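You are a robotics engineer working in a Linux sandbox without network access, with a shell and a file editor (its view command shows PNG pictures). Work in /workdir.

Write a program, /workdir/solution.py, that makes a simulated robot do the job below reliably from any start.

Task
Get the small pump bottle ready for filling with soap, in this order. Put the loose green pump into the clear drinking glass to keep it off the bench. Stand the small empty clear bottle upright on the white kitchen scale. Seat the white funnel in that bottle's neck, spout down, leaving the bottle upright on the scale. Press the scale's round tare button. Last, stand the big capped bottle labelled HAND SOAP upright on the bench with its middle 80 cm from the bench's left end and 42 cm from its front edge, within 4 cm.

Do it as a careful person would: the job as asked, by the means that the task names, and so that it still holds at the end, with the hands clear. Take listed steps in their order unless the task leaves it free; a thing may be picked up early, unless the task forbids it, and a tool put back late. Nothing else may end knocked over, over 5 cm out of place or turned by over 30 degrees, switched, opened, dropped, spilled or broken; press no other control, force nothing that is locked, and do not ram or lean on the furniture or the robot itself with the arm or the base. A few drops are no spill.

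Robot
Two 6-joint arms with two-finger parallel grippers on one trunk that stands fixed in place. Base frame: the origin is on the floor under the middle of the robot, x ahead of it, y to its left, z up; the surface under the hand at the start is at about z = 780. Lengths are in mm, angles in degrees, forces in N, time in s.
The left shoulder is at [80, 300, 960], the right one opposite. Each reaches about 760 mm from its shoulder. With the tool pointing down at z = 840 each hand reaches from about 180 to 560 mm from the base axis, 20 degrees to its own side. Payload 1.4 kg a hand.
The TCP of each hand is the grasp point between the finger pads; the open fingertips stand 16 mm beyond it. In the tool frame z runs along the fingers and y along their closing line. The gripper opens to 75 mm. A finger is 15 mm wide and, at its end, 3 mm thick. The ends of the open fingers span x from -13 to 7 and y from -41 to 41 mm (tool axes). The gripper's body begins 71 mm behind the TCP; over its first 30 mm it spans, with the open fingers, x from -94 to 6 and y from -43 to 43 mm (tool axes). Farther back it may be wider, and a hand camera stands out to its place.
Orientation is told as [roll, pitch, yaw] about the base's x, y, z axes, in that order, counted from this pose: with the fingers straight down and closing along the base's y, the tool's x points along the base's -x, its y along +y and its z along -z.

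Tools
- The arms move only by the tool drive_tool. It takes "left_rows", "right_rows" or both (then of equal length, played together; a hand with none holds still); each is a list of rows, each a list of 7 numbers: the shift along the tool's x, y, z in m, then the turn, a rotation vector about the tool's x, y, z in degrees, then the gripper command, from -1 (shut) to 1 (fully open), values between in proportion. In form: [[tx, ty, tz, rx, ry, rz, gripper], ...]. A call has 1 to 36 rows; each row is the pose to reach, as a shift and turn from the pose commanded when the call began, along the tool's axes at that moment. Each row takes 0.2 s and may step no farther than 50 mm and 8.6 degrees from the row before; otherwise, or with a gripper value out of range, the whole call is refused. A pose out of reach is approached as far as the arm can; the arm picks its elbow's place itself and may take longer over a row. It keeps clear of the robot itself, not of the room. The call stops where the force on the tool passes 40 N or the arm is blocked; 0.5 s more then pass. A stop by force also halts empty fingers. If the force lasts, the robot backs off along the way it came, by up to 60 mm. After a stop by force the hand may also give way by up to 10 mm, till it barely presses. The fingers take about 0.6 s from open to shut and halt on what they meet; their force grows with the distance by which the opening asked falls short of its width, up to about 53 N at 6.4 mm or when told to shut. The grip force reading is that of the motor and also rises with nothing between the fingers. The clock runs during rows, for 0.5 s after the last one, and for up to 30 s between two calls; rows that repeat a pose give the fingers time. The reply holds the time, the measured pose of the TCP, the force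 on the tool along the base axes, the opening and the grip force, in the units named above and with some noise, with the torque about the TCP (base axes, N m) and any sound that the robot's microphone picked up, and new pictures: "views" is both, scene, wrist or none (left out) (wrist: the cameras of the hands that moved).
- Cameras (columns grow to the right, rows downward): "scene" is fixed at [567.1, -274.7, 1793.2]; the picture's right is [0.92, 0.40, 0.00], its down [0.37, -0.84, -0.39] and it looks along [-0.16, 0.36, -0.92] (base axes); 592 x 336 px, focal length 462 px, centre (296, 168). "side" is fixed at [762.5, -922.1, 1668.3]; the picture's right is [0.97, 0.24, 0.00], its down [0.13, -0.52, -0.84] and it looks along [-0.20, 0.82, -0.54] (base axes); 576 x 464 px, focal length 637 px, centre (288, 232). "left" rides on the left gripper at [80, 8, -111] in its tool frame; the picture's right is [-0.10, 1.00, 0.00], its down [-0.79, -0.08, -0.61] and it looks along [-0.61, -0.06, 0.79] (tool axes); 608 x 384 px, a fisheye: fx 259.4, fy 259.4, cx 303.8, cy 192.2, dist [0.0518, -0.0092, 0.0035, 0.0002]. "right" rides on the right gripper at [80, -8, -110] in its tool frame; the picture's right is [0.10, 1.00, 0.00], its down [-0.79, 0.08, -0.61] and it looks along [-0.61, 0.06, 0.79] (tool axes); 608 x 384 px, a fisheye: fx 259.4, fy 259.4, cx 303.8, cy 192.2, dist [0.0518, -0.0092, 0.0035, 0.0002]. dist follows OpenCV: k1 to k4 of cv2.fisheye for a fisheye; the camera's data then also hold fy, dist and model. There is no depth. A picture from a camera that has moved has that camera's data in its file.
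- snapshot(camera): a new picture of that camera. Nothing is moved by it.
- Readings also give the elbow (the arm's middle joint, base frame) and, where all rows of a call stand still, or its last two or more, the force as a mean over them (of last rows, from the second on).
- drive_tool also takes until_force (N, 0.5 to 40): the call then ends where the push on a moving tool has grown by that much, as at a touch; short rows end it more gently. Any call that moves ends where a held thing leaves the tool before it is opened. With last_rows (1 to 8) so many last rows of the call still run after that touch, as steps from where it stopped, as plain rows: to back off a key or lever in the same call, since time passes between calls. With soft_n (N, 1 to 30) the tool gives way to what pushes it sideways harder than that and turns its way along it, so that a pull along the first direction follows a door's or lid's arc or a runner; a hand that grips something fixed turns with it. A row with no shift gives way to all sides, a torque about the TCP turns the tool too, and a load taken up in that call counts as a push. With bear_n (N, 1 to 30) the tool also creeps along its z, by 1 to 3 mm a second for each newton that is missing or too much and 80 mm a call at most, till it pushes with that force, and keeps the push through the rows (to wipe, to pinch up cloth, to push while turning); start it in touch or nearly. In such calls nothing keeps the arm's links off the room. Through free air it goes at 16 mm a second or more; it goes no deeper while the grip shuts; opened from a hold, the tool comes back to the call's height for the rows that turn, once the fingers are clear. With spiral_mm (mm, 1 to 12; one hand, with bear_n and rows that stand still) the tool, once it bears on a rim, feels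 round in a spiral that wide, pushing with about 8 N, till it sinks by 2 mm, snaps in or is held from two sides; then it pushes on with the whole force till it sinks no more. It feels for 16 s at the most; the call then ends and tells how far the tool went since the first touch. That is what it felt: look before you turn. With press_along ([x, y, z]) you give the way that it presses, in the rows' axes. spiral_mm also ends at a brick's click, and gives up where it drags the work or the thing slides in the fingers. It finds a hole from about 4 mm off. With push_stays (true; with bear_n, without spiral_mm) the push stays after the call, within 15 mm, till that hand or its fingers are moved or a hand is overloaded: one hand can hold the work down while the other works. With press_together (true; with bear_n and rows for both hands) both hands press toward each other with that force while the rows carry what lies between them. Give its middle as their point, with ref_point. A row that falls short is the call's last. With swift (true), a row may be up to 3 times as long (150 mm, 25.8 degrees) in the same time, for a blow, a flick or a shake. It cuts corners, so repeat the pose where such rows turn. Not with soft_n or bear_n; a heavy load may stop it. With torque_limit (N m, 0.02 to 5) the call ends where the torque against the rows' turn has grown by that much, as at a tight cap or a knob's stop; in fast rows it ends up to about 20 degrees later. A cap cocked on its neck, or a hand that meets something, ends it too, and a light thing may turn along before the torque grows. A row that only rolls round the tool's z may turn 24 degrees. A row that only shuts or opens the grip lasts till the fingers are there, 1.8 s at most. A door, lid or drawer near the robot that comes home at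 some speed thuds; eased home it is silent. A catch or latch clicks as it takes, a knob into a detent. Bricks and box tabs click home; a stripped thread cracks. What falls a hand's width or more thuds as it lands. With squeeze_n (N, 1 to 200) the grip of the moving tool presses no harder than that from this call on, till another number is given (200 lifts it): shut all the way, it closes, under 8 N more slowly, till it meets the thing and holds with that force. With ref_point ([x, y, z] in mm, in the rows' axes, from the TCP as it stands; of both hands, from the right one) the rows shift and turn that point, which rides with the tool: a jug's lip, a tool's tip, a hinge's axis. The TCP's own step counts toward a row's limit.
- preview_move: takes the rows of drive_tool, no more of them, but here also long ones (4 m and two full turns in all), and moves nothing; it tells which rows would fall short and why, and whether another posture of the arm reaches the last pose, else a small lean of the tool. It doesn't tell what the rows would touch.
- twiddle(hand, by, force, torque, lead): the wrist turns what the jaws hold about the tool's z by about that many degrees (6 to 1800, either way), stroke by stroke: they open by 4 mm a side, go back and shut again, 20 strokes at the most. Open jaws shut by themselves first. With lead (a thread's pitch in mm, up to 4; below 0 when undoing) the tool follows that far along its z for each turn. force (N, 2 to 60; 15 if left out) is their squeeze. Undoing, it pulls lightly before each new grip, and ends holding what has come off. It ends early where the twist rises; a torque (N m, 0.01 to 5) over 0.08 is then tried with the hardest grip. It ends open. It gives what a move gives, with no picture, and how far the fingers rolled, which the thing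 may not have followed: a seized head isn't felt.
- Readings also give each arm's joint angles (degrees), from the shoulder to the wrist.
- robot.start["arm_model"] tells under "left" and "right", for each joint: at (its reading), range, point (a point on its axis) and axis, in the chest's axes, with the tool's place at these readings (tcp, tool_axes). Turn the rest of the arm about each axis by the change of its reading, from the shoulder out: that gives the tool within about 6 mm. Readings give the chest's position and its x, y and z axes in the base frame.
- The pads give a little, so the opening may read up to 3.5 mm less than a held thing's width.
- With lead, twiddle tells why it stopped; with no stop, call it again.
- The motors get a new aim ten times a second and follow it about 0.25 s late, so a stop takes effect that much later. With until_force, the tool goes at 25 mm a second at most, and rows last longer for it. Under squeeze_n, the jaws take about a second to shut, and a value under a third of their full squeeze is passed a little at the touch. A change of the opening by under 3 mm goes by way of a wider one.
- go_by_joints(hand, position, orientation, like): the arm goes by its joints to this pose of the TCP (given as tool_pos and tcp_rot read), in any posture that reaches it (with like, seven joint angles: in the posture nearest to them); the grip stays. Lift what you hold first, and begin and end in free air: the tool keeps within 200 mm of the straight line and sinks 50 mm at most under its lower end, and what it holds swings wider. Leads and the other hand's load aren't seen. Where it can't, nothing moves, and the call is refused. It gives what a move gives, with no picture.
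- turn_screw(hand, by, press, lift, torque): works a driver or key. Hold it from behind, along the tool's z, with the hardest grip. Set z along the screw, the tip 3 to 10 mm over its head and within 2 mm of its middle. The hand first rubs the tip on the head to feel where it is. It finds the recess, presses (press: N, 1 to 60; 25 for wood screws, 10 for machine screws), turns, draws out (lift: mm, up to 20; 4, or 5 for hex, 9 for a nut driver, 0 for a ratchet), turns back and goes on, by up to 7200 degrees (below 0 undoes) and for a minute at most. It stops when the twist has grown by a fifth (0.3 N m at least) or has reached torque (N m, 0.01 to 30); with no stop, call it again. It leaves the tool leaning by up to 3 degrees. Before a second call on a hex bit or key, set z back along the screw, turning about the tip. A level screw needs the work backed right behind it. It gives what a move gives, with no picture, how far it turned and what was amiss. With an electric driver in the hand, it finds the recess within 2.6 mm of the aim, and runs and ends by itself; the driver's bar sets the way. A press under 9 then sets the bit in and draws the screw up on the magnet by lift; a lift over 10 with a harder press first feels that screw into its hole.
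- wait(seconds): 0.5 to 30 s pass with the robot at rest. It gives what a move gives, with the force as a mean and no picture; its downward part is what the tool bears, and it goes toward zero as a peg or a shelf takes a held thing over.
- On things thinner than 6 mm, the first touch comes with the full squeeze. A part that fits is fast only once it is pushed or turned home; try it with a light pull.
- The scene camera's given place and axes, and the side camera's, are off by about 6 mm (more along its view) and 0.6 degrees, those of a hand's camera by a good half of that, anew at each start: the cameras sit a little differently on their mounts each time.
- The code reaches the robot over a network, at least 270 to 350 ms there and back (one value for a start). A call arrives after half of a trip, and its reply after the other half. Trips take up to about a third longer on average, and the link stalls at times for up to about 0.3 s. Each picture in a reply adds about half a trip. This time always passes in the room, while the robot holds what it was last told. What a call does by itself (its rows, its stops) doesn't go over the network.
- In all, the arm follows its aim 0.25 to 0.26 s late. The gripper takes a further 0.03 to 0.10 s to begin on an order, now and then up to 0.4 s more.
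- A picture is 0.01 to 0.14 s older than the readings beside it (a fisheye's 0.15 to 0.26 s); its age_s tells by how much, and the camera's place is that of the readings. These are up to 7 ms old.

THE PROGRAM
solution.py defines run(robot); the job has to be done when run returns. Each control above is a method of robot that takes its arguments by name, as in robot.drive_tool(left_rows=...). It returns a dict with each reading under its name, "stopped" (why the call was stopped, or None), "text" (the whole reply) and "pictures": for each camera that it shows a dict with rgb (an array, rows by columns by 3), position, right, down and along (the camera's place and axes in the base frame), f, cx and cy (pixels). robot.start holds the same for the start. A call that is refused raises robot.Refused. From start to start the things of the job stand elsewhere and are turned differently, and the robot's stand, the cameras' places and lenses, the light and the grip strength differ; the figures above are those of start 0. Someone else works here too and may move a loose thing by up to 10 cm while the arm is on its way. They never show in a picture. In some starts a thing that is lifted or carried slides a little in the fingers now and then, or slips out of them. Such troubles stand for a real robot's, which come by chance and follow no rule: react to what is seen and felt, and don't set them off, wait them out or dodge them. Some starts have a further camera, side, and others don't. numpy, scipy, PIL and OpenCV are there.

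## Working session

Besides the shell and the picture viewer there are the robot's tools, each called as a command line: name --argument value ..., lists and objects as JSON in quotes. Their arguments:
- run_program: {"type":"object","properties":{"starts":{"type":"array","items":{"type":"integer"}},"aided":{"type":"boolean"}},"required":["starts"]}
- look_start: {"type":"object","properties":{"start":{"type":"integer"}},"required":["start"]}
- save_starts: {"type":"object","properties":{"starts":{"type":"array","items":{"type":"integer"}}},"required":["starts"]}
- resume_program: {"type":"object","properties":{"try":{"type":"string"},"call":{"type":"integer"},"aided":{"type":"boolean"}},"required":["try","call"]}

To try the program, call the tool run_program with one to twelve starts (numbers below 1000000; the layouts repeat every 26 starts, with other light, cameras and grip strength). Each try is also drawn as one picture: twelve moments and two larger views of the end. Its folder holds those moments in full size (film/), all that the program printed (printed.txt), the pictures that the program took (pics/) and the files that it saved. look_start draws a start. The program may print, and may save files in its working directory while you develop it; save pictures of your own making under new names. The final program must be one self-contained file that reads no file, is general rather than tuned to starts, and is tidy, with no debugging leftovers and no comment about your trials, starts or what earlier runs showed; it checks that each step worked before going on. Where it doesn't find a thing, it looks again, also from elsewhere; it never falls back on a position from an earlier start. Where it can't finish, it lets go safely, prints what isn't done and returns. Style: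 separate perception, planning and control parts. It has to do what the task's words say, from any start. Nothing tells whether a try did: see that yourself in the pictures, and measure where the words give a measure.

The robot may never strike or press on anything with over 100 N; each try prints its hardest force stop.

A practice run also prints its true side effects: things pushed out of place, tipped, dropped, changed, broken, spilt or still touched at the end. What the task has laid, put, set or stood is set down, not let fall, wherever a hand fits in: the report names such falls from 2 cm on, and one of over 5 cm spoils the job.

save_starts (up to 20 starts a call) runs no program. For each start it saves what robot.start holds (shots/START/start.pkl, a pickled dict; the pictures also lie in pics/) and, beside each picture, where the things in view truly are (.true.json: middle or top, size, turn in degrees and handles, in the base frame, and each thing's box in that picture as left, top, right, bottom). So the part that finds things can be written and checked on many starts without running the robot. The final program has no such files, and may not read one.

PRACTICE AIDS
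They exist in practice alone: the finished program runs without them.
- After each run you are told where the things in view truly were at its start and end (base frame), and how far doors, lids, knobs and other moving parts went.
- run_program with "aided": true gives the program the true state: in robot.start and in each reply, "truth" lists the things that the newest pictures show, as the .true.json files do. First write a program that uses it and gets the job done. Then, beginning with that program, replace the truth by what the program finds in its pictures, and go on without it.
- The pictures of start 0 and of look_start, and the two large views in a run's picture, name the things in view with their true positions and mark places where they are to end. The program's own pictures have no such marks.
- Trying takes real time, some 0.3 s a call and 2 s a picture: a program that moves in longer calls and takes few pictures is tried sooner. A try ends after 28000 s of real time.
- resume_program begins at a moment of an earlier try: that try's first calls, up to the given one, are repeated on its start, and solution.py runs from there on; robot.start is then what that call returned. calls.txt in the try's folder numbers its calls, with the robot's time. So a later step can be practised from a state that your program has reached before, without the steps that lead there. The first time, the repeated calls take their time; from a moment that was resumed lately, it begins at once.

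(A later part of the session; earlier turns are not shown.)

```bash
cd /workdir; cat src/f_planning.py
```

```text
# ======================================================================================
# Planning
# ======================================================================================

STAND = Shape([Block((-100, -448, 800), (158, 448, 852)), Block((-70, -45, 852), (30, 45, 1600)),
               Block((15, 255, 852), (105, 345, 960)), Block((15, -345, 852), (105, -255, 960))])
UPPER_ARM = Block((-42, -45, -45), (42, 45, 299))
HOVER = 75.0
SAFE_HEIGHT = BENCH_HEIGHT + SOAP_TOP + 15
OPENINGS = {"pump": 50.0, "bottle": FULL_OPENING, "funnel": FULL_OPENING, "soap": FULL_OPENING}
BASES = {"pump": "glass", "bottle": "scale", "funnel": "bottle"}
SOAP_FROM_LEFT, SOAP_FROM_FRONT = 800.0, 420.0
FUNNEL_DEPTH = 35.0
TOW_OPENING, TOW_STROKE = 40.0, 120.0
FINGER_CORNER = np.array([6.0, 0.0, FINGER_TIP])


@dataclass(frozen=True)
class Stage:
    """A height over its rest at which a thing is halted and looked at, and the sideways miss allowed there."""
    height: float
    allowed: float
    in_neck: bool = False


DESCENTS = {
    "pump": [Stage(GLASS_TOP - GLASS_FLOOR + 20, 8), Stage(45, 14), Stage(1, 16)],
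    "bottle": [Stage(22, 10), Stage(-3, 14)],
    "funnel": [Stage(FUNNEL_DEPTH + 20, 6), Stage(FUNNEL_DEPTH + 8, 1.2), Stage(FUNNEL_DEPTH - 10, 6, in_neck=True),
               Stage(1, 7)],
    "soap": [Stage(25, 14), Stage(-4, 18)],
    "aside": [Stage(20, 16), Stage(-3, 20)],
}


@dataclass(frozen=True)
class Hold:
    """Where along its axis a thing is gripped, how far beyond the grasp point, and the opening that it leaves."""
    height: float
    depth: float
    widths: tuple
    cost: float = 0.0


STANDING_HOLDS = {
    "bottle": [Hold(72, 0, (33, 52)), Hold(86, 6, (33, 52), 2.5)],
    "funnel": [Hold(70, 2, (58, 67)), Hold(70, 10, (58, 67), 4)],
    "soap": [Hold(169, 5, (27, 35)), Hold(169, 10, (27, 35), 4)],
}
LYING_HOLDS = {
    "pump": [Hold(0, 0, (23, 32))],
    "bottle": [Hold(72, 0, (33, 52)), Hold(25, 6, (33, 52), 3), Hold(120, 6, (19, 29), 3)],
    "funnel": [Hold(69, 2, (58, 67)), Hold(65, 9, (58, 67), 3), Hold(24, 6, (7, 16), 4)],
    "soap": [Hold(105, 0, (61, 69)), Hold(65, 6, (61, 69), 3)],
}


@dataclass
class Option:
    """A tool pose for one hand, with the pose of the thing that it holds, and how it holds it."""
    cost: float
    hand: str
    tool: np.ndarray
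    thing: np.ndarray = None
    hold: Hold = None


def cheapest(options, extra_cost, leeway=0.0):
    """The option that costs least, to within the leeway, once its dearly reckoned extra cost is added."""
    best = Option(np.inf, None, None)
    for option in sorted(options, key=lambda option: option.cost):
        if option.cost + leeway >= best.cost:
            break
        option.cost += extra_cost(option)
        best = min(best, option, key=lambda option: option.cost)
    return best if best.hand else None


def holding(rest, grip):
    """The tool pose that has a held thing at a rest, spun about its axis to have the fingers close along y."""
    return rest @ turn((90 - bearing(grip[1, :3])) * Z) @ inverse(grip)


class Planner:
    """Chooses hands, poses and routes that are within reach and clear of everything."""

    JOINT_MARGIN = 3.0

    def __init__(self, world):
        self.world = world

    # ---- reach and room

    def straight_on(self, hand, point):
        """The heading from a hand's shoulder to a point."""
        return bearing(point - self.world.chains[hand].base)

    def posture(self, hand, tool):
        """The joint angles for a tool pose. Where a joint would end, the turn gives way, and the place
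        of the grasp point, or of a held thing's foot, is kept."""
        world, chain, held = self.world, self.world.chains[hand], self.world.held(hand)
        wanted = world.angles_for(hand, tool)
        point = place(world.grip(held), SHAPES[held].foot()) if held else 0 * Z
        low, high = Chain.LOW + self.JOINT_MARGIN, Chain.HIGH - self.JOINT_MARGIN
        angles = np.clip(wanted, low, high)
        for _ in range(4 * (angles != wanted).any()):
            levers = chain.levers(angles, point) * ((low < angles) & (angles < high))
            miss = place(tool - world.tool(hand, angles), point)
            angles = np.clip(angles + levers.T @ np.linalg.solve(levers @ levers.T + 2 * np.eye(3), miss), low, high)
        return angles

    def line(self, hand, last, first=None):
        """The joint angles along a straight line to a pose, from another or from where the tool is."""
        first = self.world.tool(hand) if first is None else first
        return [self.posture(hand, pose) for pose in straight(first, last)]

    def dipped(self, hand, depth):
        """The joint angles that lower a held thing's foot a little with the least turning of the joints."""
        world, held = self.world, self.world.held(hand)
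        angles, foot = world.angles[hand], place(world.grip(held), SHAPES[held].foot())
        levers = world.chains[hand].levers(angles + world.joint_errors(hand, angles), foot)
        return angles - depth * np.linalg.pinv(levers) @ Z

    def gaps(self, hand, angles, opening=None, ignore=()):
        """The gaps from the arm, and from what it holds, to each obstacle."""
        world, held = self.world, self.world.held(hand)
        bodies = {"arm": np.vstack(world.pieces(hand, angles, opening))}
        if held:
            bodies["load"] = place(world.tool(hand, angles) @ world.grip(held), SHAPES[held].surface())
        other_arm = None if self.is_parked(OTHER[hand]) else cKDTree(np.vstack(world.pieces(OTHER[hand])))
        links = world.links(hand, angles)
        camera = place(links[TOOL_LINK], CAMERA_BODY)
        gaps = {("camera", "robot"): np.minimum(STAND.distance(camera),
                                                UPPER_ARM.distance(place(inverse(links[1]), camera))).min()}
        for body, points in bodies.items():
            points = points[length(points - world.chains[hand].base) > 170]
            gaps[body, "stand"] = STAND.distance(points).min()
            gaps[body, "bench"] = points[:, 2].min() - BENCH_HEIGHT
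            gaps[body, "clutter"] = world.clutter.gap(points)
            if other_arm is not None:
                gaps[body, "other arm"] = other_arm.query(points)[0].min() - 50
            for name, thing in world.things.items():
                if thing.shape.solids and name != held and name not in ignore:
                    local = place(inverse(world.pose(name)), points)
                    distances = length(local)
                    gaps[body, name] = thing.shape.distance(local[distances < distances.min() + 160]).min()
        return gaps

    def strain(self, hand, tools, opening=None, target=None, ignore=()):
        """The cost of taking tool poses: grows near joint ends and obstacles, infinite if impossible."""
        postures, slack = [], np.inf
        for tool in tools:
            postures.append(self.world.angles_for(hand, tool))
            slack = min(slack, self.world.chains[hand].slack(postures[-1]))
            if slack < self.JOINT_MARGIN:
                return np.inf
        costs = {}
        for angles in postures:
            for (body, obstacle), gap in self.gaps(hand, angles, opening, ignore).items():
                if body == "load":
                    continue
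                if obstacle == "clutter":
                    cost = 8.0 * (gap < 0)
                elif obstacle in (target, "bench"):
                    cost = np.inf if gap < 0 else 0
                else:
                    cost = np.inf if gap < 2 else 8 * max(0, 1 - gap / 35) ** 2
                costs[obstacle] = max(cost, costs.get(obstacle, 0))
        return sum(costs.values()) + 4 * max(0, 1 - slack / 20) ** 2

    def route(self, hand, start, goal):
        """Joint angles that lead from start to goal, as low as is clear; a held thing goes in straight lines."""
        world = self.world
        first, last = world.tool(hand, start), world.tool(hand, goal)
        ends = [(pose[:3, 3], self.gaps(hand, angles)) for pose, angles in ((first, start), (last, goal))]
        low, high = sorted((first[2, 3], last[2, 3]))
        routes = []
        for level in [low] + [high + extra for extra in (0, 30, 60, 100, 150, 200, 260)]:
            up, over = (raised(pose, max(0, level - pose[2, 3])) for pose in (first, last))
            path = self.line(hand, up, first)
            if world.held(hand):
                path += self.line(hand, over, up)
            else:
                path += list(spaced(path[-1], self.posture(hand, over), 4))
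            path += self.line(hand, last, over)
            lack = 0.0
            for angles in path:
                position = world.tool(hand, angles)[:3, 3]
                for key, gap in self.gaps(hand, angles).items():
                    wanted = 18 if key in (("load", "bench"), ("load", "scale")) else 30
                    wanted = min([wanted] + [gaps[key] - 2 + 0.2 * length(position - end) for end, gaps in ends])
                    lack = max(lack, min(wanted - gap, 5) if key[1] == "clutter" else wanted - gap)
            routes.append((lack, level, path))
            if lack == 0:
                break
        return min(routes, key=lambda route: route[:2])[2]

    @staticmethod
    def parked(hand):
        return np.array([85.0 if hand == "left" else -85.0, -35.0, 105.0, 70.0, 0.0, 0.0])

    def is_parked(self, hand):
        return abs(self.world.angles[hand] - self.parked(hand)).max() < 5

    # ---- looking

    def view(self, point, distance, swing=0.0, hands=HANDS, best_tilt=20):
        """A pose from which a hand's camera sees a point past the fingers, swung round it if it can be."""
        options = []
        for hand, extra, tilt, scale in itertools.product(hands, range(-90, 91, 15), range(0, 71, 10),
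                                                          (0.8, 1, 1.25, 1.6, 2)):
            sight = CAMERA_PLACE + scale * distance * unit(np.array([-0.27, 0, 1]))
            tool = shift(point) @ pointing(self.straight_on(hand, point) + swing + extra, tilt) @ shift(-sight)
            low = max(0, SAFE_HEIGHT - tool[2, 3])
            options.append(Option((abs(extra) + abs(tilt - best_tilt) + low) / 25 + 3 * abs(np.log(scale)), hand, tool))
        return cheapest(options, lambda option: self.strain(option.hand, [option.tool, raised(option.tool, -25)]))

    # ---- grasping

    def grasps(self, name, pose):
        """The tool poses that would hold a thing across its axis and keep the fingers off the ground."""
        standing = name in STANDING_HOLDS and lean(pose) < 20
        fingers = np.vstack(hand_pieces("right", OPENINGS[name])[:2])
        if standing:
            ways = list(itertools.product(range(10, 106, 5), range(-90, 91, 15), [1]))
        else:
            fans = [([0], [-180]), ([10, 20], range(-180, 180, 30)), ([30, 40], range(-180, 180, 15)),
                    (range(45, 66, 5), range(-75, 76, 15))]
            ways = [way for tilts, extras in fans for way in itertools.product(tilts, extras, (1, -1))]
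        options = []
        for hold, hand in itertools.product((STANDING_HOLDS if standing else LYING_HOLDS)[name], HANDS):
            point = place(pose, hold.height * Z)
            ground = self.world.grounded(point)[2]
            for tilt, extra, side in ways:
                ahead = pointing(self.straight_on(hand, point) + extra, tilt)[:3, 2]
                tool = aimed(point, ahead, side * np.cross(pose[:3, 2], ahead)) @ shift(3 * X)
                back = max(hold.depth, (ground + 4 - place(tool, fingers)[:, 2].min()) / max(-ahead[2], 0.1))
                cost = abs(extra) / 60 + abs(tilt - 35) / 20 if standing else tilt / 40 + 6 * abs(tool[2, 1])
                if back < 11:
                    options.append(Option(cost + hold.cost, hand, backed(tool, back), pose, hold))
        return options

    def best_grasp(self, name, pose, onward, known, leeway=0.0):
        """The best grasp of a thing at a pose for which onward finds a way to set it down."""
        def cost(option):
            grip = inverse(option.tool) @ pose
            key = (option.hand, option.hold, round(np.degrees(np.arctan2(-grip[0, 2], -grip[2, 2])) / 5))
            if not known.get(key, True):
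                return np.inf
            strain = self.strain(option.hand, [option.tool, backed(option.tool, HOVER), raised(option.tool, 20)],
                                 OPENINGS[name], name)
            if strain < np.inf and key not in known:
                known[key] = onward(name, option.hand, grip)
            return strain + known[key].cost if known.get(key) else np.inf

        with self.world.trial():
            self.world.put(name, pose, [0] * 6)
            return cheapest(self.grasps(name, pose), cost, leeway)

    def grasp(self, name):
        """The best grasp from which the thing can be set down where it belongs."""
        return self.best_grasp(name, self.world.pose(name), self.release, {})

    def relay(self, name):
        """A grasp, and a place to lay the thing down from which it can be taken to where it belongs."""
        releases, second_grasps = {}, {}

        def then(rest):
            if rest.tobytes() not in second_grasps and len(second_grasps) < 60:
                second_grasps[rest.tobytes()] = self.best_grasp(name, rest, self.release, releases, 1.5)
            return second_grasps[rest.tobytes()].cost if second_grasps.get(rest.tobytes()) else np.inf

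        def lay_down(name, hand, grip):
            return self.aside(name, hand, grip, then, 4.0)

        grasp = self.best_grasp(name, self.world.pose(name), lay_down, {}, 6.0)
        return grasp and (grasp, lay_down(name, grasp.hand, inverse(grasp.tool) @ grasp.thing))

    def adjusted(self, name, grasp):
        """A grasp's tool pose, shifted and turned along with the thing as it is now known."""
        pose = self.world.pose(name)
        point = place(inverse(grasp.thing), grasp.tool[:3, 3]) * Z
        twist = np.degrees(np.cross(grasp.thing[:3, 2], pose[:3, 2])) * Z
        return shift(place(pose, point)) @ turn(twist) @ shift(-place(grasp.thing, point)) @ grasp.tool

    def pinch(self, name):
        """The best pose to pinch the top of a lying funnel's rim, which a hand can do from farther off."""
        pose, options = self.world.pose(name), []
        if name != "funnel" or not 20 < lean(pose) < 110:
            return None
        up = unit(Z - pose[2, 2] * pose[:3, 2])
        point = place(pose, FUNNEL_TOP * Z) + FUNNEL_RIM * up
        fingers = np.vstack(hand_pieces("right", TOW_OPENING)[:2])
        for hand, tilt, extra, side in itertools.product(HANDS, range(40, 86, 5), range(-90, 91, 10), (1, -1)):
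            ahead = pointing(self.straight_on(hand, point) + extra, tilt)[:3, 2]
            tool = aimed(point, ahead, side * up) @ shift((6, 0, -3))
            head_on = -ahead @ pose[:3, 2]
            if head_on > 0.5 and SHAPES[name].solids[0].wall_distance(place(inverse(pose) @ tool, fingers)).min() > 5:
                options.append(Option(10 * (1 - head_on) + abs(extra) / 60, hand, tool, pose))

        def extra_cost(option):
            end = self.towed(option.hand, option.tool)
            tools = [option.tool, backed(option.tool, HOVER), end, backed(end, HOVER / 2)]
            return self.strain(option.hand, tools, TOW_OPENING, None, [name])

        return cheapest(options, extra_cost)

    def towed(self, hand, tool):
        """Where a stroke from a pose toward the hand's shoulder ends."""
        return shift(place(turn(self.straight_on(hand, tool[:3, 3]) * Z), -TOW_STROKE * X)) @ tool

    # ---- setting down

    def goal(self, name):
        """The place where a thing's foot belongs."""
        world = self.world
        if name == "soap":
            front = world.pose("front")
            left_end = place(inverse(front), world.position("end"))[1]
            return place(front, (SOAP_FROM_FRONT, left_end - SOAP_FROM_LEFT, 0))
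        return world.position(BASES[name], {"pump": GLASS_FLOOR * Z, "bottle": PAN,
                                            "funnel": (BOTTLE_TOP - FUNNEL_DEPTH) * Z}[name])

    def in_glass(self, heading, slant):
        """The pose of the pump with its tube's tip in the glass and its head leaning toward a heading."""
        return (shift(self.goal("pump")) @ turn(heading * Z) @ shift(-0.87 * slant * X) @ turn(slant * Y)
                @ shift(-PUMP_TIP * Z))

    def seats(self, name):
        """The poses that a thing may have when it rests in the thing that it belongs in."""
        if name == "pump" and "glass" in self.world.things:
            return [self.in_glass(heading, 37) @ turn(spin * Z)
                    for heading in range(0, 360, 20) for spin in range(0, 360, 60)]
        return [shift(self.goal(name))] if name == "funnel" and "bottle" in self.world.things else []

    def release(self, name, hand, grip):
        """The best tool pose that has a thing, held so, where it belongs."""
        goal, button = self.goal(name), self.world.position("scale", BUTTON)
        straight_on = self.straight_on(hand, goal)
        options = []
        for extra in range(-135, 136, 15):
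            if name == "pump":
                rests = [(3 - abs(slant) / 10, self.in_glass(straight_on + extra, slant))
                         for slant in range(-30, 31, 10)]
                rests = [(cost + max(0, 2 - length(rest[:2, 3] - button[:2]) / 70), rest) for cost, rest in rests]
            else:
                rests = [(way / 8, shift(goal) @ turn(straight_on * Z) @ shift(-way * X) @ turn(extra * Z))
                         for way in {"bottle": (0, 15, 30), "funnel": (0,), "soap": (0, 8, 16)}[name]]
            options += [Option(cost + abs(extra) / 60, hand, holding(rest, grip), rest) for cost, rest in rests]
        return cheapest(options, lambda option: self.strain(
            hand, [option.tool, raised(option.tool, DESCENTS[name][0].height), backed(option.tool, HOVER)],
            OPENINGS[name], "glass" if name == "pump" else None, [name]))

    def aside(self, name, hand, grip, then=lambda rest: 0, leeway=0.5):
        """The best tool pose that has a thing, held so, resting on a free part of the bench."""
        world, shape = self.world, SHAPES[name]
        spots = lattice(spaced(200, 700, 50), spaced(-500, 500, 50), [BENCH_HEIGHT])
        tilts = {"pump": {87: 0}, "funnel": {67: 0}}.get(name, {0: 0, 90: 2}) | {45: 15, 20: 20}
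        attitudes = [(abs(tilt), shape.resting(turn(tilt * Y))) for tilt in {*tilts, *np.negative(list(tilts))}]
        here, options = world.middle(name), []
        for spot in spots[world.depth(spots) > 90]:
            room = min(thing.shape.distance(place(inverse(world.pose(other)), spot + 15 * Z))
                       for other, thing in world.things.items() if thing.shape.solids and other != name)
            if room < 85 or world.clutter.gap(spot + disc(60, 5)) < 0:
                continue
            cost = length(spot - here) / 300 + abs(length(spot - world.chains[hand].base) - 430) / 60
            for extra, (tilt, attitude) in itertools.product(range(-120, 121, 30), attitudes):
                rest = shift(spot) @ turn((self.straight_on(hand, spot) + extra) * Z) @ attitude
                options.append(Option(cost + tilts[tilt], hand, holding(rest, grip), rest))

        def extra_cost(option):
            strain = self.strain(hand, [option.tool, raised(option.tool, 25), backed(option.tool, HOVER)],
                                 OPENINGS[name], None, [name])
            return strain + then(option.thing) if strain < 3 else np.inf

        return cheapest(options, extra_cost, leeway)

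    def room_below(self, hand):
        """How far a hand can sink before it, or what it holds, meets something."""
        tool = self.world.tool(hand)
        return next((depth for depth in range(0, 400, 4)
                     if min(self.gaps(hand, self.posture(hand, raised(tool, -depth))).values()) < 0), 0)

    # ---- pressing

    def press(self):
        """The best pose that has the corner of the shut fingers on the tare button."""
        button = self.world.position("scale", BUTTON)
        options = []
        for hand, extra, tilt in itertools.product(HANDS, range(-135, 136, 15), range(15, 51, 5)):
            tool = shift(button) @ pointing(self.straight_on(hand, button) + extra, tilt) @ shift(-FINGER_CORNER)
            options.append(Option(abs(extra) / 60 + abs(tilt - 30) / 20, hand, tool))
        return cheapest(options, lambda option: self.strain(
            option.hand, [option.tool, raised(option.tool, 50)], 0.0, "scale"))


class Descent:
    """The way of a held thing down to a rest; a rest that is for good moves along with the goal."""

    def __init__(self, planner, name, rest, for_good):
        self.planner, self.world, self.name = planner, planner.world, name
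        self.first_rest, self.first_goal = rest, planner.goal(name) if for_good else None
        self.bases = [BASES[name]] if for_good and name in BASES else []
        self.stages = DESCENTS[name if for_good else "aside"]
        self.top = self.stages[0].height

    def rest(self):
        return shift(0 if self.first_goal is None else self.planner.goal(self.name) - self.first_goal) @ self.first_rest

    def tool(self, height):
        return raised(holding(self.rest(), self.world.grip(self.name)), height)

    def miss(self):
        """Where the thing's foot is, counted from where it is to rest."""
        return place(self.world.pose(self.name) - self.rest(), SHAPES[self.name].foot())

    def slant(self):
        return lean(inverse(self.rest()) @ self.world.pose(self.name))
```

```bash
cd /workdir; cat src/g_control.py; sed -n 1,330p src/d_perception.py
```

```text
# ======================================================================================
# Control
# ======================================================================================


class Trouble(Exception):
    """Something did not work out."""


@dataclass
class Leg:
    """Joint angles to go along by about step mm a row, and the weight in N that is borne at their end."""
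    path: list
    step: float
    load: float = None
    least_rows: int = 0


class Arm:
    """Drives one arm along joint paths, leading its soft joints by what friction and load hold back."""

    FRICTION = np.array([0.2, 0.3, 0.18, 0.3, 0.33, 0.22])
    FRICTION_PER_BURDEN = np.array([0.0, 0.2, 0.23, 0.35, 0.0, 0.0])
    SAG = np.array([0.0, -0.09, -0.13, 0.08, 0.0, 0.0])
    GIVE_PER_NM = np.array([0.0, 0.72, 0.72, 5.7, 5.7, 5.7])
    TAKE_UP = 0.3
    ROWS_PER_CALL = 36

    def __init__(self, robot, world, hand):
        self.robot, self.world, self.hand, self.chain = robot, world, hand, world.chains[hand]
        self.commanded = self.chain.tool(world.angles[hand])
        self.opening, self.load, self.reply = FULL_OPENING, 0.0, robot.start
        self.free_moves = np.inf

    def send(self, poses, **options):
        """Commands one row for each pose."""
        for first in range(0, len(poses), self.ROWS_PER_CALL):
            part = poses[first:first + self.ROWS_PER_CALL]
            rows = [np.r_[as_six(inverse(self.commanded) @ pose) / np.repeat((1000, 1), 3),
                          2 * self.opening / FULL_OPENING - 1].tolist() for pose in part]
            try:
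                self.reply = self.robot.drive_tool(**{self.hand + "_rows": rows}, **options)
            except self.robot.Refused as refusal:
                raise Trouble(f"a move was refused: {refusal}") from refusal
            self.world.read(self.reply)
            self.commanded = part[-1]
            if self.reply["stopped"] or "out of reach" in self.reply["text"]:
                self.free_moves = 0
            if reason := self.reply["stopped"]:
                self.commanded, self.load = self.chain.tool(self.world.angles[self.hand]), 0.0
                raise Trouble(reason)

    def follow(self, *legs):
        """Goes along legs without a halt, and ends at rest."""
        angles, poses = self.world.angles[self.hand], [self.commanded]
        lead = self.chain.solve(self.commanded) - angles - self.load * self.lift_lead(angles)
        for leg in legs:
            load = self.load if leg.load is None else leg.load
            rows = self.paced(np.vstack([angles, *leg.path]), leg)
            for row, borne in zip(rows, np.linspace(self.load, load, len(rows) + 1)[1:]):
                friction = self.FRICTION + self.FRICTION_PER_BURDEN * abs(Chain.burdens(row))
                sliding = self.SAG + np.sign(row - angles) * friction
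                lead = sliding + (lead - sliding) * np.exp(-abs(row - angles) / self.TAKE_UP)
                led = np.clip(row + lead + borne * self.lift_lead(row), Chain.LOW, Chain.HIGH)
                poses += self.small_steps(poses[-1], self.chain.tool(led))
                angles = row
            self.load = load
        self.send(poses[1:] + poses[-1:])

    def paced(self, path, leg):
        """The joint angles of each row along a path, easing in and out."""
        tools = [self.chain.tool(angles) for angles in path]
        changes = np.array([as_six(inverse(a) @ b) for a, b in itertools.pairwise(tools)])
        travel = np.r_[0, np.cumsum(np.maximum(length(changes[:, :3]), 5.5 * length(changes[:, 3:])))]
        count = max(int(travel[-1] / leg.step) + 3, leg.least_rows)
        paces = np.minimum(3, np.minimum(np.arange(count), np.arange(count)[::-1]) + 1)
        marks = travel[-1] * np.cumsum(paces) / paces.sum()
        return np.stack([np.interp(marks, travel, column) for column in path.T], axis=1)

    @staticmethod
    def small_steps(first, last):
        change = as_six(inverse(first) @ last)
        count = int(max(length(change[:3]) / 48, length(change[3:]) / 8.2)) + 1
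        return [first @ nudge(change * share) for share in np.linspace(0, 1, count + 1)[1:]]

    def lift_lead(self, angles):
        """The lead of the joints that bears one newton at the tool."""
        return self.GIVE_PER_NM * np.degrees(self.chain.levers(angles)[2]) / 1000

    def resettle(self, wanted):
        """After a stop or a row that fell short, learns the commanded pose again from how free moves end."""
        angles = self.world.angles[self.hand]
        miss = as_six(inverse(self.chain.tool(wanted)) @ self.chain.tool(angles))
        if length(miss[:3]) > 9 or length(miss[3:]) > 3:
            self.free_moves = 0
        self.commanded = self.chain.tool(self.chain.solve(self.commanded) + (angles - wanted) / max(self.free_moves, 1))
        self.free_moves += 1

    def grip(self, opening, squeeze=200):
        self.opening = opening
        self.send([self.commanded] * 2, squeeze_n=squeeze)


class Pilot:
    """Takes the hands along planned ways; a hand that is not needed is parked beside the robot."""

    def __init__(self, robot, world, planner):
        self.world, self.planner = world, planner
        self.arms = {hand: Arm(robot, world, hand) for hand in HANDS}
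        self.last_out = None

    def travel(self, hand, angles):
        """Goes to joint angles by a route clear of everything."""
        path = self.planner.route(hand, self.world.angles[hand], angles)
        self.arms[hand].follow(Leg(path, 18 if self.world.held(hand) else 40))
        self.arms[hand].resettle(angles)

    def park(self, *hands):
        for hand in sorted(hands, key=lambda hand: hand != self.last_out):
            if not self.planner.is_parked(hand):
                self.travel(hand, self.planner.parked(hand))

    def go(self, hand, tool):
        """Brings a hand out to a pose; the other one makes room unless it holds something."""
        if not self.world.held(OTHER[hand]):
            self.park(OTHER[hand])
        self.last_out = hand
        self.travel(hand, self.planner.posture(hand, tool))

    def move(self, hand, tool, step=10, within=np.inf, load=None):
        """Goes straight to a pose, and makes up for what it misses by more than the given distance."""
        self.arms[hand].follow(Leg(self.planner.line(hand, tool), step, load))
        tool = self.world.tool(hand, self.planner.posture(hand, tool))
        for _ in range(4):
            now = self.world.tool(hand)
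            if not within < length((tool - now)[:3, 3] * (1, 1, 0.5)) < 12:
                break
            change = as_six(inverse(now) @ tool) * np.repeat((1, 0.25), 3)
            self.arms[hand].follow(Leg(self.planner.line(hand, now @ nudge(change)), step))

    def dip(self, hand, depth):
        """Lowers a held thing a little; it sways less than in a straight move, in which joints offset each other."""
        self.arms[hand].follow(Leg([self.planner.dipped(hand, depth)], 6))

    def heave(self, hand, tool, lift, weight):
        """Lifts, carries and lowers a heavy thing in one go: an arm that halts under it counts as blocked."""
        planner, over = self.planner, raised(tool, lift)
        up = planner.line(hand, raised(self.world.tool(hand), lift))
        across = planner.route(hand, up[-1], planner.posture(hand, over))
        self.arms[hand].follow(Leg(up, 40, weight, 9), Leg(across, 40, weight, 15),
                               Leg(planner.line(hand, tool, over), 40, 0.0, 11))

    def rise(self, hand):
        """Lifts the hand straight up, till it and what it holds are higher than the things of the job."""
        tool = self.world.tool(hand)
        lowest = place(tool, np.vstack([FINGER, CAMERA_BODY]))[:, 2].min()
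        if held := self.world.held(hand):
            lowest = min(lowest, self.world.position(held, SHAPES[held].foot())[2])
        if lowest < SAFE_HEIGHT:
            self.move(hand, raised(tool, SAFE_HEIGHT + 10 - lowest), 20)
# ======================================================================================
# Perception
# ======================================================================================


def soft(response, half=0.04):
    """A response squeezed into 0 to 1."""
    response = np.maximum(response, 0)
    return response / (response + half)


class Picture:
    """One picture with its lens, and how strongly it shows each kind of edge."""

    def __init__(self, camera, data):
        self.camera = camera
        self.rgb = np.asarray(data["rgb"], np.float32)
        self.stated = shift(data["position"])
        self.stated[:3, :3] = Rotation.from_matrix(np.c_[data["right"], data["down"], data["along"]]).as_matrix()
        self.focal, self.centre = data["f"], np.array([data["cx"], data["cy"]]) - 0.5
        self.bend = np.r_[data["dist"][::-1], 1] if data.get("model") == "fisheye" else None
        red, green, blue = cv2.split(self.rgb)
        self.grey = (red + green + blue) / 3
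        self.warmth = (red - (green + blue) / 2) / (self.grey + 12)
        self.greenness = (green - np.maximum(red, blue)) / (self.grey + 25)
        local = cv2.GaussianBlur(self.grey, (0, 0), 3)
        level = cv2.blur(cv2.dilate(local, np.ones((9, 9))), (5, 5))[..., None] * 0.9 + 12
        first, second = ((0, 1), (1, 0)), ((0, 2), (1, 1), (2, 0))
        self.grey_slope = self.derivatives(self.grey, 0.8, first) / level
        self.grey_curve = self.derivatives(self.grey - local, 1.0, second) / level
        self.warm_slope = self.derivatives(self.warmth, 1.1, first)
        self.green_slope = self.derivatives(self.greenness, 0.9, first)
        rows, columns = np.indices(self.grey.shape)
        self.open = np.zeros(self.grey.shape, np.uint8)
        self.open[3:-3, 3:-3] = 1
        if self.bend is not None:
            self.open[np.hypot(columns - self.centre[0], rows - self.centre[1]) > 0.485 * columns.shape[1]] = 0

    @staticmethod
    def derivatives(image, blur, orders):
        return np.dstack([ndimage.gaussian_filter(image, blur, order) for order in orders])

    def project(self, points):
        """The pixels of points given in the camera's frame."""
        if self.bend is None:
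            return self.centre + self.focal * points[..., :2] / np.maximum(points[..., 2:], 1)
        across = length(points[..., :2]) + 1e-9
        angle = np.minimum(np.arctan2(across, points[..., 2]), 1.8)
        radius = self.focal * angle * np.polyval(self.bend, angle**2)
        return self.centre + points[..., :2] * (radius / across)[..., None]

    @staticmethod
    def sample(image, pixels, how=cv2.INTER_CUBIC):
        count = pixels.size // 2
        grid = np.zeros((count // 256 + 1, 256, 2), np.float32)
        grid.reshape(-1, 2)[:count] = pixels.reshape(-1, 2)
        values = cv2.remap(image, grid, None, how).reshape((-1,) + image.shape[2:])
        return values[:count].reshape(pixels.shape[:-1] + image.shape[2:])

    def shows(self, pixels):
        return self.sample(self.open, pixels, cv2.INTER_NEAREST) > 0

    def cover(self, points, margin):
        """Rules out what lies behind a convex piece, given in the camera's frame."""
        points = points[points[:, 2] > 0]
        if len(points) > 2:
            hull = cv2.convexHull(self.project(points).round().astype(np.int32))
            cv2.fillConvexPoly(self.open, hull, 0)
            if margin:
                cv2.polylines(self.open, [hull], True, 0, 2 * margin)

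    def response(self, cue, pixels, normals):
        """How much the picture looks like that cue at the pixels, going out along the normals."""
        def slope(image):
            return (self.sample(image, pixels) * normals).sum(axis=-1)

        if cue in (DARK_LINE, LIGHT_LINE):
            across, down = normals[..., 0], normals[..., 1]
            weights = np.stack([across**2, 2 * across * down, down**2], axis=-1)
            return (self.sample(self.grey_curve, pixels) * weights).sum(axis=-1) * (2 if cue == DARK_LINE else -2)
        if cue == RIM:
            line, edge = (self.response(part, pixels, normals) for part in (LIGHT_LINE, ANY_EDGE))
            return np.maximum(line, 0) + 0.7 * edge
        if cue == GREEN_EDGE:
            return 0.35 * np.maximum(slope(self.grey_slope), 0) - slope(self.green_slope)
        if cue == ANY_EDGE:
            return np.hypot(slope(self.grey_slope), 1.5 * slope(self.warm_slope))
        if cue == GREY_EDGE:
            return 0.6 * np.minimum(abs(slope(self.grey_slope)), 0.5) + 2.5 * slope(self.warm_slope)
        return slope(self.grey_slope) * (1 if cue == LIGHTER else -1)

    def responses(self, cues, pixels, normals):
        """Like response, with one cue for each row of pixels."""
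        result = np.zeros(pixels.shape[:-1], np.float32)
        for cue in np.unique(cues):
            result[cues == cue] = self.response(cue, pixels[cues == cue], normals[cues == cue])
        return result

    def trace(self, outline, pose):
        """The pixels and outward normals of an outline at a pose in the camera's frame."""
        pixels, along, outward = (self.project(place(pose, outline.points + 0.3 * way))
                                  for way in (0, outline.along, outline.outward))
        normals = unit((along - pixels)[:, ::-1] * (1, -1))
        return pixels, normals * np.sign(((outward - pixels) * normals).sum(axis=1))[:, None]

    def fits(self, shape, into_camera, rest, spots):
        """How well, from 0 to 1, a shape's outline lies on edges when it rests so at spots close together."""
        pose = into_camera @ shift(spots.mean(axis=0)) @ rest
        eye = inverse(pose)[:3, 3]
        outline = shape.outline(eye)
        pixels, normals = self.trace(outline, pose)
        keep = np.unique(pixels // max(2, np.ptp(pixels, axis=0).max() / 32), axis=0, return_index=True)[1]
        keep = keep[~shape.hides(outline.points[keep], eye)]
        pixels = self.project(place(into_camera, place(rest, outline.points[keep])[:, None] + spots))
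        edges = soft(self.responses(outline.cues[keep], pixels, normals[keep, None]), 0.05)
        return np.where(self.shows(pixels), edges, 0.25).sum(axis=0) / max(len(keep), 1)


class Belief:
    """A joint normal estimate of named groups of small corrections."""

    def __init__(self):
        self.mean, self.covariance, self.slots = np.zeros(0), np.zeros((0, 0)), {}

    def __getitem__(self, name):
        return self.mean[self.slots[name]]

    def fade(self, name, keep, added):
        """Keeps that share of a group and adds doubt: a covariance, or standard deviations."""
        added = np.diag(np.square(added)) if np.ndim(added) == 1 else added
        if name not in self.slots:
            self.slots[name] = slice(len(self.mean), len(self.mean) + len(added))
            self.mean, self.covariance = np.pad(self.mean, (0, len(added))), np.pad(self.covariance, (0, len(added)))
        slot = self.slots[name]
        scale = np.ones(len(self.mean))
        scale[slot] = keep
        self.mean = self.mean * scale
        self.covariance = self.covariance * np.outer(scale, scale)
        self.covariance[slot, slot] += added

    def root(self):
        values, vectors = np.linalg.eigh(self.covariance)
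        return vectors * np.sqrt(np.maximum(values, 0))

    def sensitivity(self, pose_of, names):
        """How a pose moves with each correction: one 3 x 4 matrix each, to apply to world points."""
        result = np.zeros((len(self.mean), 3, 4))
        back = inverse(pose_of())
        for name in names:
            for index in range(self.slots[name].start, self.slots[name].stop):
                self.mean[index] += 1e-3
                result[index] = (pose_of() @ back - np.eye(4))[:3] * 1e3
                self.mean[index] -= 1e-3
        return result


@dataclass
class Thing:
    """A thing with its first guessed pose, in the world or in the tool's frame of a hand."""
    shape: Shape
    anchor: np.ndarray
    hand: str = None


class Poll:
    """Adds up, over views from all sides, how well a standing oval thing fits at each spot and spin.

    In a single view, a wrong spin passes for a shift of some millimetres.
    """

    SPINS, REACH = range(0, 180, 15), 16

    def __init__(self, shape, centre):
        steps = spaced(-self.REACH, self.REACH, 1)
        self.shape, self.centre, self.spots, self.votes = shape, centre, centre + lattice(steps, steps, [0]), {}

    def vote(self, picture, camera):
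        """Takes in a picture, in place of any earlier one from the same viewpoint."""
        self.votes[tuple(camera[:3, 3] // 30)] = np.array(
            [picture.fits(self.shape, inverse(camera), turn(spin * Z), self.spots) for spin in self.SPINS])

    def winner(self):
        total = sum(self.votes.values())
        spin, spot = np.unravel_index(total.argmax(), total.shape)
        return shift(self.spots[spot]) @ turn(self.SPINS[spin] * Z)


class Clutter:
    """How high unknown things on the bench may reach, on a grid."""

    STEP, CORNER, CELLS = 15.0, np.array([-300.0, -1050.0]), (100, 140)

    def __init__(self):
        self.heights = np.zeros(self.CELLS)

    def spots(self):
        xs, ys = (corner + self.STEP * np.arange(count) for corner, count in zip(self.CORNER, self.CELLS))
        return lattice(xs, ys, [BENCH_HEIGHT])

    def mark(self, middle, radius, top):
        near = length(self.spots()[:, :2] - middle[:2]) < radius
        self.heights = np.maximum(self.heights, top * near.reshape(self.CELLS))

    def gap(self, points):
        cells = np.clip(np.rint((points[:, :2] - self.CORNER) / self.STEP).astype(int), 0, np.subtract(self.CELLS, 1))
        return (points[:, 2] - self.heights[tuple(cells.T)]).min()


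class World:
    """Where the things, the hands and the cameras truly are.

    The arms' readings and the cameras' stated places are off by millimetres and degrees, so
    their errors are estimated along with the things' poses.
    """

    PLAY = np.array([0.17, 0.15, 0.15, 0.17, 0.17, 0.17])

    def __init__(self, start):
        self.chains = {hand: Chain(start, hand) for hand in HANDS}
        self.belief, self.clutter = Belief(), Clutter()
        self.things, self.angles, self.opening = {}, {}, {}
        for camera in ("scene", "side"):
            self.belief.fade(camera, 0, [5, 5, 10, 0.5, 0.5, 0.5])
        for hand in HANDS:
            self.belief.fade(hand, 0, [2, 2, 4.5, 0.35, 0.35, 0.35])
            self.belief.fade((hand, "base"), 0, [14, 6, 5, 0.5, 0.8, 0])
            self.belief.fade((hand, "tool"), 0, [2, 2, 2])
            self.belief.fade((hand, "zero"), 0, [1.5, 2, 2, 2.5, 2.5, 2.5])
            self.belief.fade((hand, "flex"), 0, [0, 0.3, 0.5, 0.5, 0, 0])
            self.belief.fade((hand, "play"), 0, self.PLAY)
        self.read(start)

    def read(self, reply):
        """Takes in the readings of a reply."""
        for hand in HANDS:
            pose = shift(reply[hand + "_tool_pos"])
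            pose[:3, :3] = Rotation.from_euler("xyz", reply[hand + "_tcp_rot"], degrees=True).as_matrix()
            angles = self.chains[hand].solve(pose @ pointing(0, 0))
            moved = abs(angles - self.angles.get(hand, angles))
            keep = np.exp(-length(moved) / 80 - 0.3 * np.clip(moved - 0.15, 0, 1))
            self.belief.fade((hand, "play"), keep, self.PLAY * np.sqrt(1 - keep**2))
            self.angles[hand], self.opening[hand] = angles, reply[hand + "_width"]

    def joint_errors(self, hand, angles):
        return self.belief[hand, "zero"] + self.belief[hand, "play"] + self.belief[hand, "flex"] * Chain.burdens(angles)

    def base_error(self, hand):
        base = self.chains[hand].base
        return shift(base) @ nudge(self.belief[hand, "base"]) @ shift(-base)

    def links(self, hand, angles=None):
        """The true poses of an arm's links when its joints read so, or as they read now."""
        angles = self.angles[hand] if angles is None else angles
        links = self.base_error(hand) @ np.array(self.chains[hand].links(angles + self.joint_errors(hand, angles)))
        links[TOOL_LINK] = links[TOOL_LINK] @ shift(self.belief[hand, "tool"])
        return links

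    def tool(self, hand, angles=None):
        return self.links(hand, angles)[TOOL_LINK]

    def angles_for(self, hand, pose):
        """What the joints read when the tool truly has that pose."""
        angles = self.chains[hand].solve(inverse(self.base_error(hand)) @ pose @ shift(-self.belief[hand, "tool"]))
        return angles - self.joint_errors(hand, angles - self.joint_errors(hand, angles))

    def camera(self, picture):
        pose = picture.stated @ nudge(self.belief[picture.camera])
        if picture.camera in HANDS:
            hand = picture.camera
            return self.tool(hand) @ inverse(self.chains[hand].tool(self.angles[hand])) @ pose
        return pose

    def pose(self, name):
        thing = self.things[name]
        pose = thing.anchor @ nudge(self.belief[name])
        return self.tool(thing.hand) @ pose if thing.hand else pose

    def position(self, name, point=(0, 0, 0)):
        return place(self.pose(name), point)

    def grip(self, name):
        """A held thing's pose in the tool's frame."""
        return self.things[name].anchor @ nudge(self.belief[name])

    def held(self, hand):
        return next((name for name, thing in self.things.items() if thing.hand == hand), None)

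    def put(self, name, pose, doubt, hand=None, shape=None):
        """Starts a thing afresh at a pose, free or in a hand."""
        self.things[name] = Thing(shape or SHAPES[name], inverse(self.tool(hand)) @ pose if hand else pose, hand)
        self.doubt(name, doubt, keep=0)

    def doubt(self, name, deviations, keep=1):
        """Adds doubt about a thing's shift and turn in the world's axes, or about the grasp point in the tool's."""
        thing = self.things[name]
        effect = np.kron(np.eye(2), thing.anchor[:3, :3].T)
        if thing.hand:
            effect[:3, 3:] = thing.anchor[:3, :3].T @ np.radians(np.cross(np.eye(3), thing.anchor[:3, 3])).T
        self.belief.fade(name, keep, effect @ np.diag(np.square(deviations)) @ effect.T)

    def rest(self, name, pose, spread):
        """Starts a thing afresh where it stands or lies, its place known to about that spread."""
        if name == "pump" or lean(pose) > 20:
            self.put(name, pose, [spread, spread, 2, 4, 4, 8])
            self.belief.fade(name, 1, [0, 0, 0, 0, 0, 15])
        elif pose[2, 3] > BENCH_HEIGHT + 50:
            self.put(name, pose, [spread, spread, 2, 3, 3, 1])
        else:
            upright = shift(pose[:3, 3]) @ turn(bearing(pose[:3, 0]) * Z)
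            self.put(name, upright, [spread, spread, 0.3, 0.1, 0.1, 30 if name == "bottle" else 2])

    def middle(self, name):
        return self.position(name, SHAPES[name].middle())

    def centre(self):
        """The middle of the job's things, as far as they are known, or else of the bench ahead."""
        places = [self.position(name) for name in LOOKS if name in self.things]
        return np.mean(places, axis=0) if places else self.position("front", 280 * X)

    def grounded(self, points):
        """The points of the bench, or of the scale, that lie under the given ones."""
        points = np.array(points, float)
        points[..., 2] = BENCH_HEIGHT
        if "scale" in self.things:
            points[..., 2] += SCALE_TOP * (SHAPES["scale"].distance(place(inverse(self.pose("scale")), points)) < 3)
        return points

    def depth(self, points):
        """How far points lie behind the bench's front edge."""
        return place(inverse(self.pose("front")), points)[..., 0]
```

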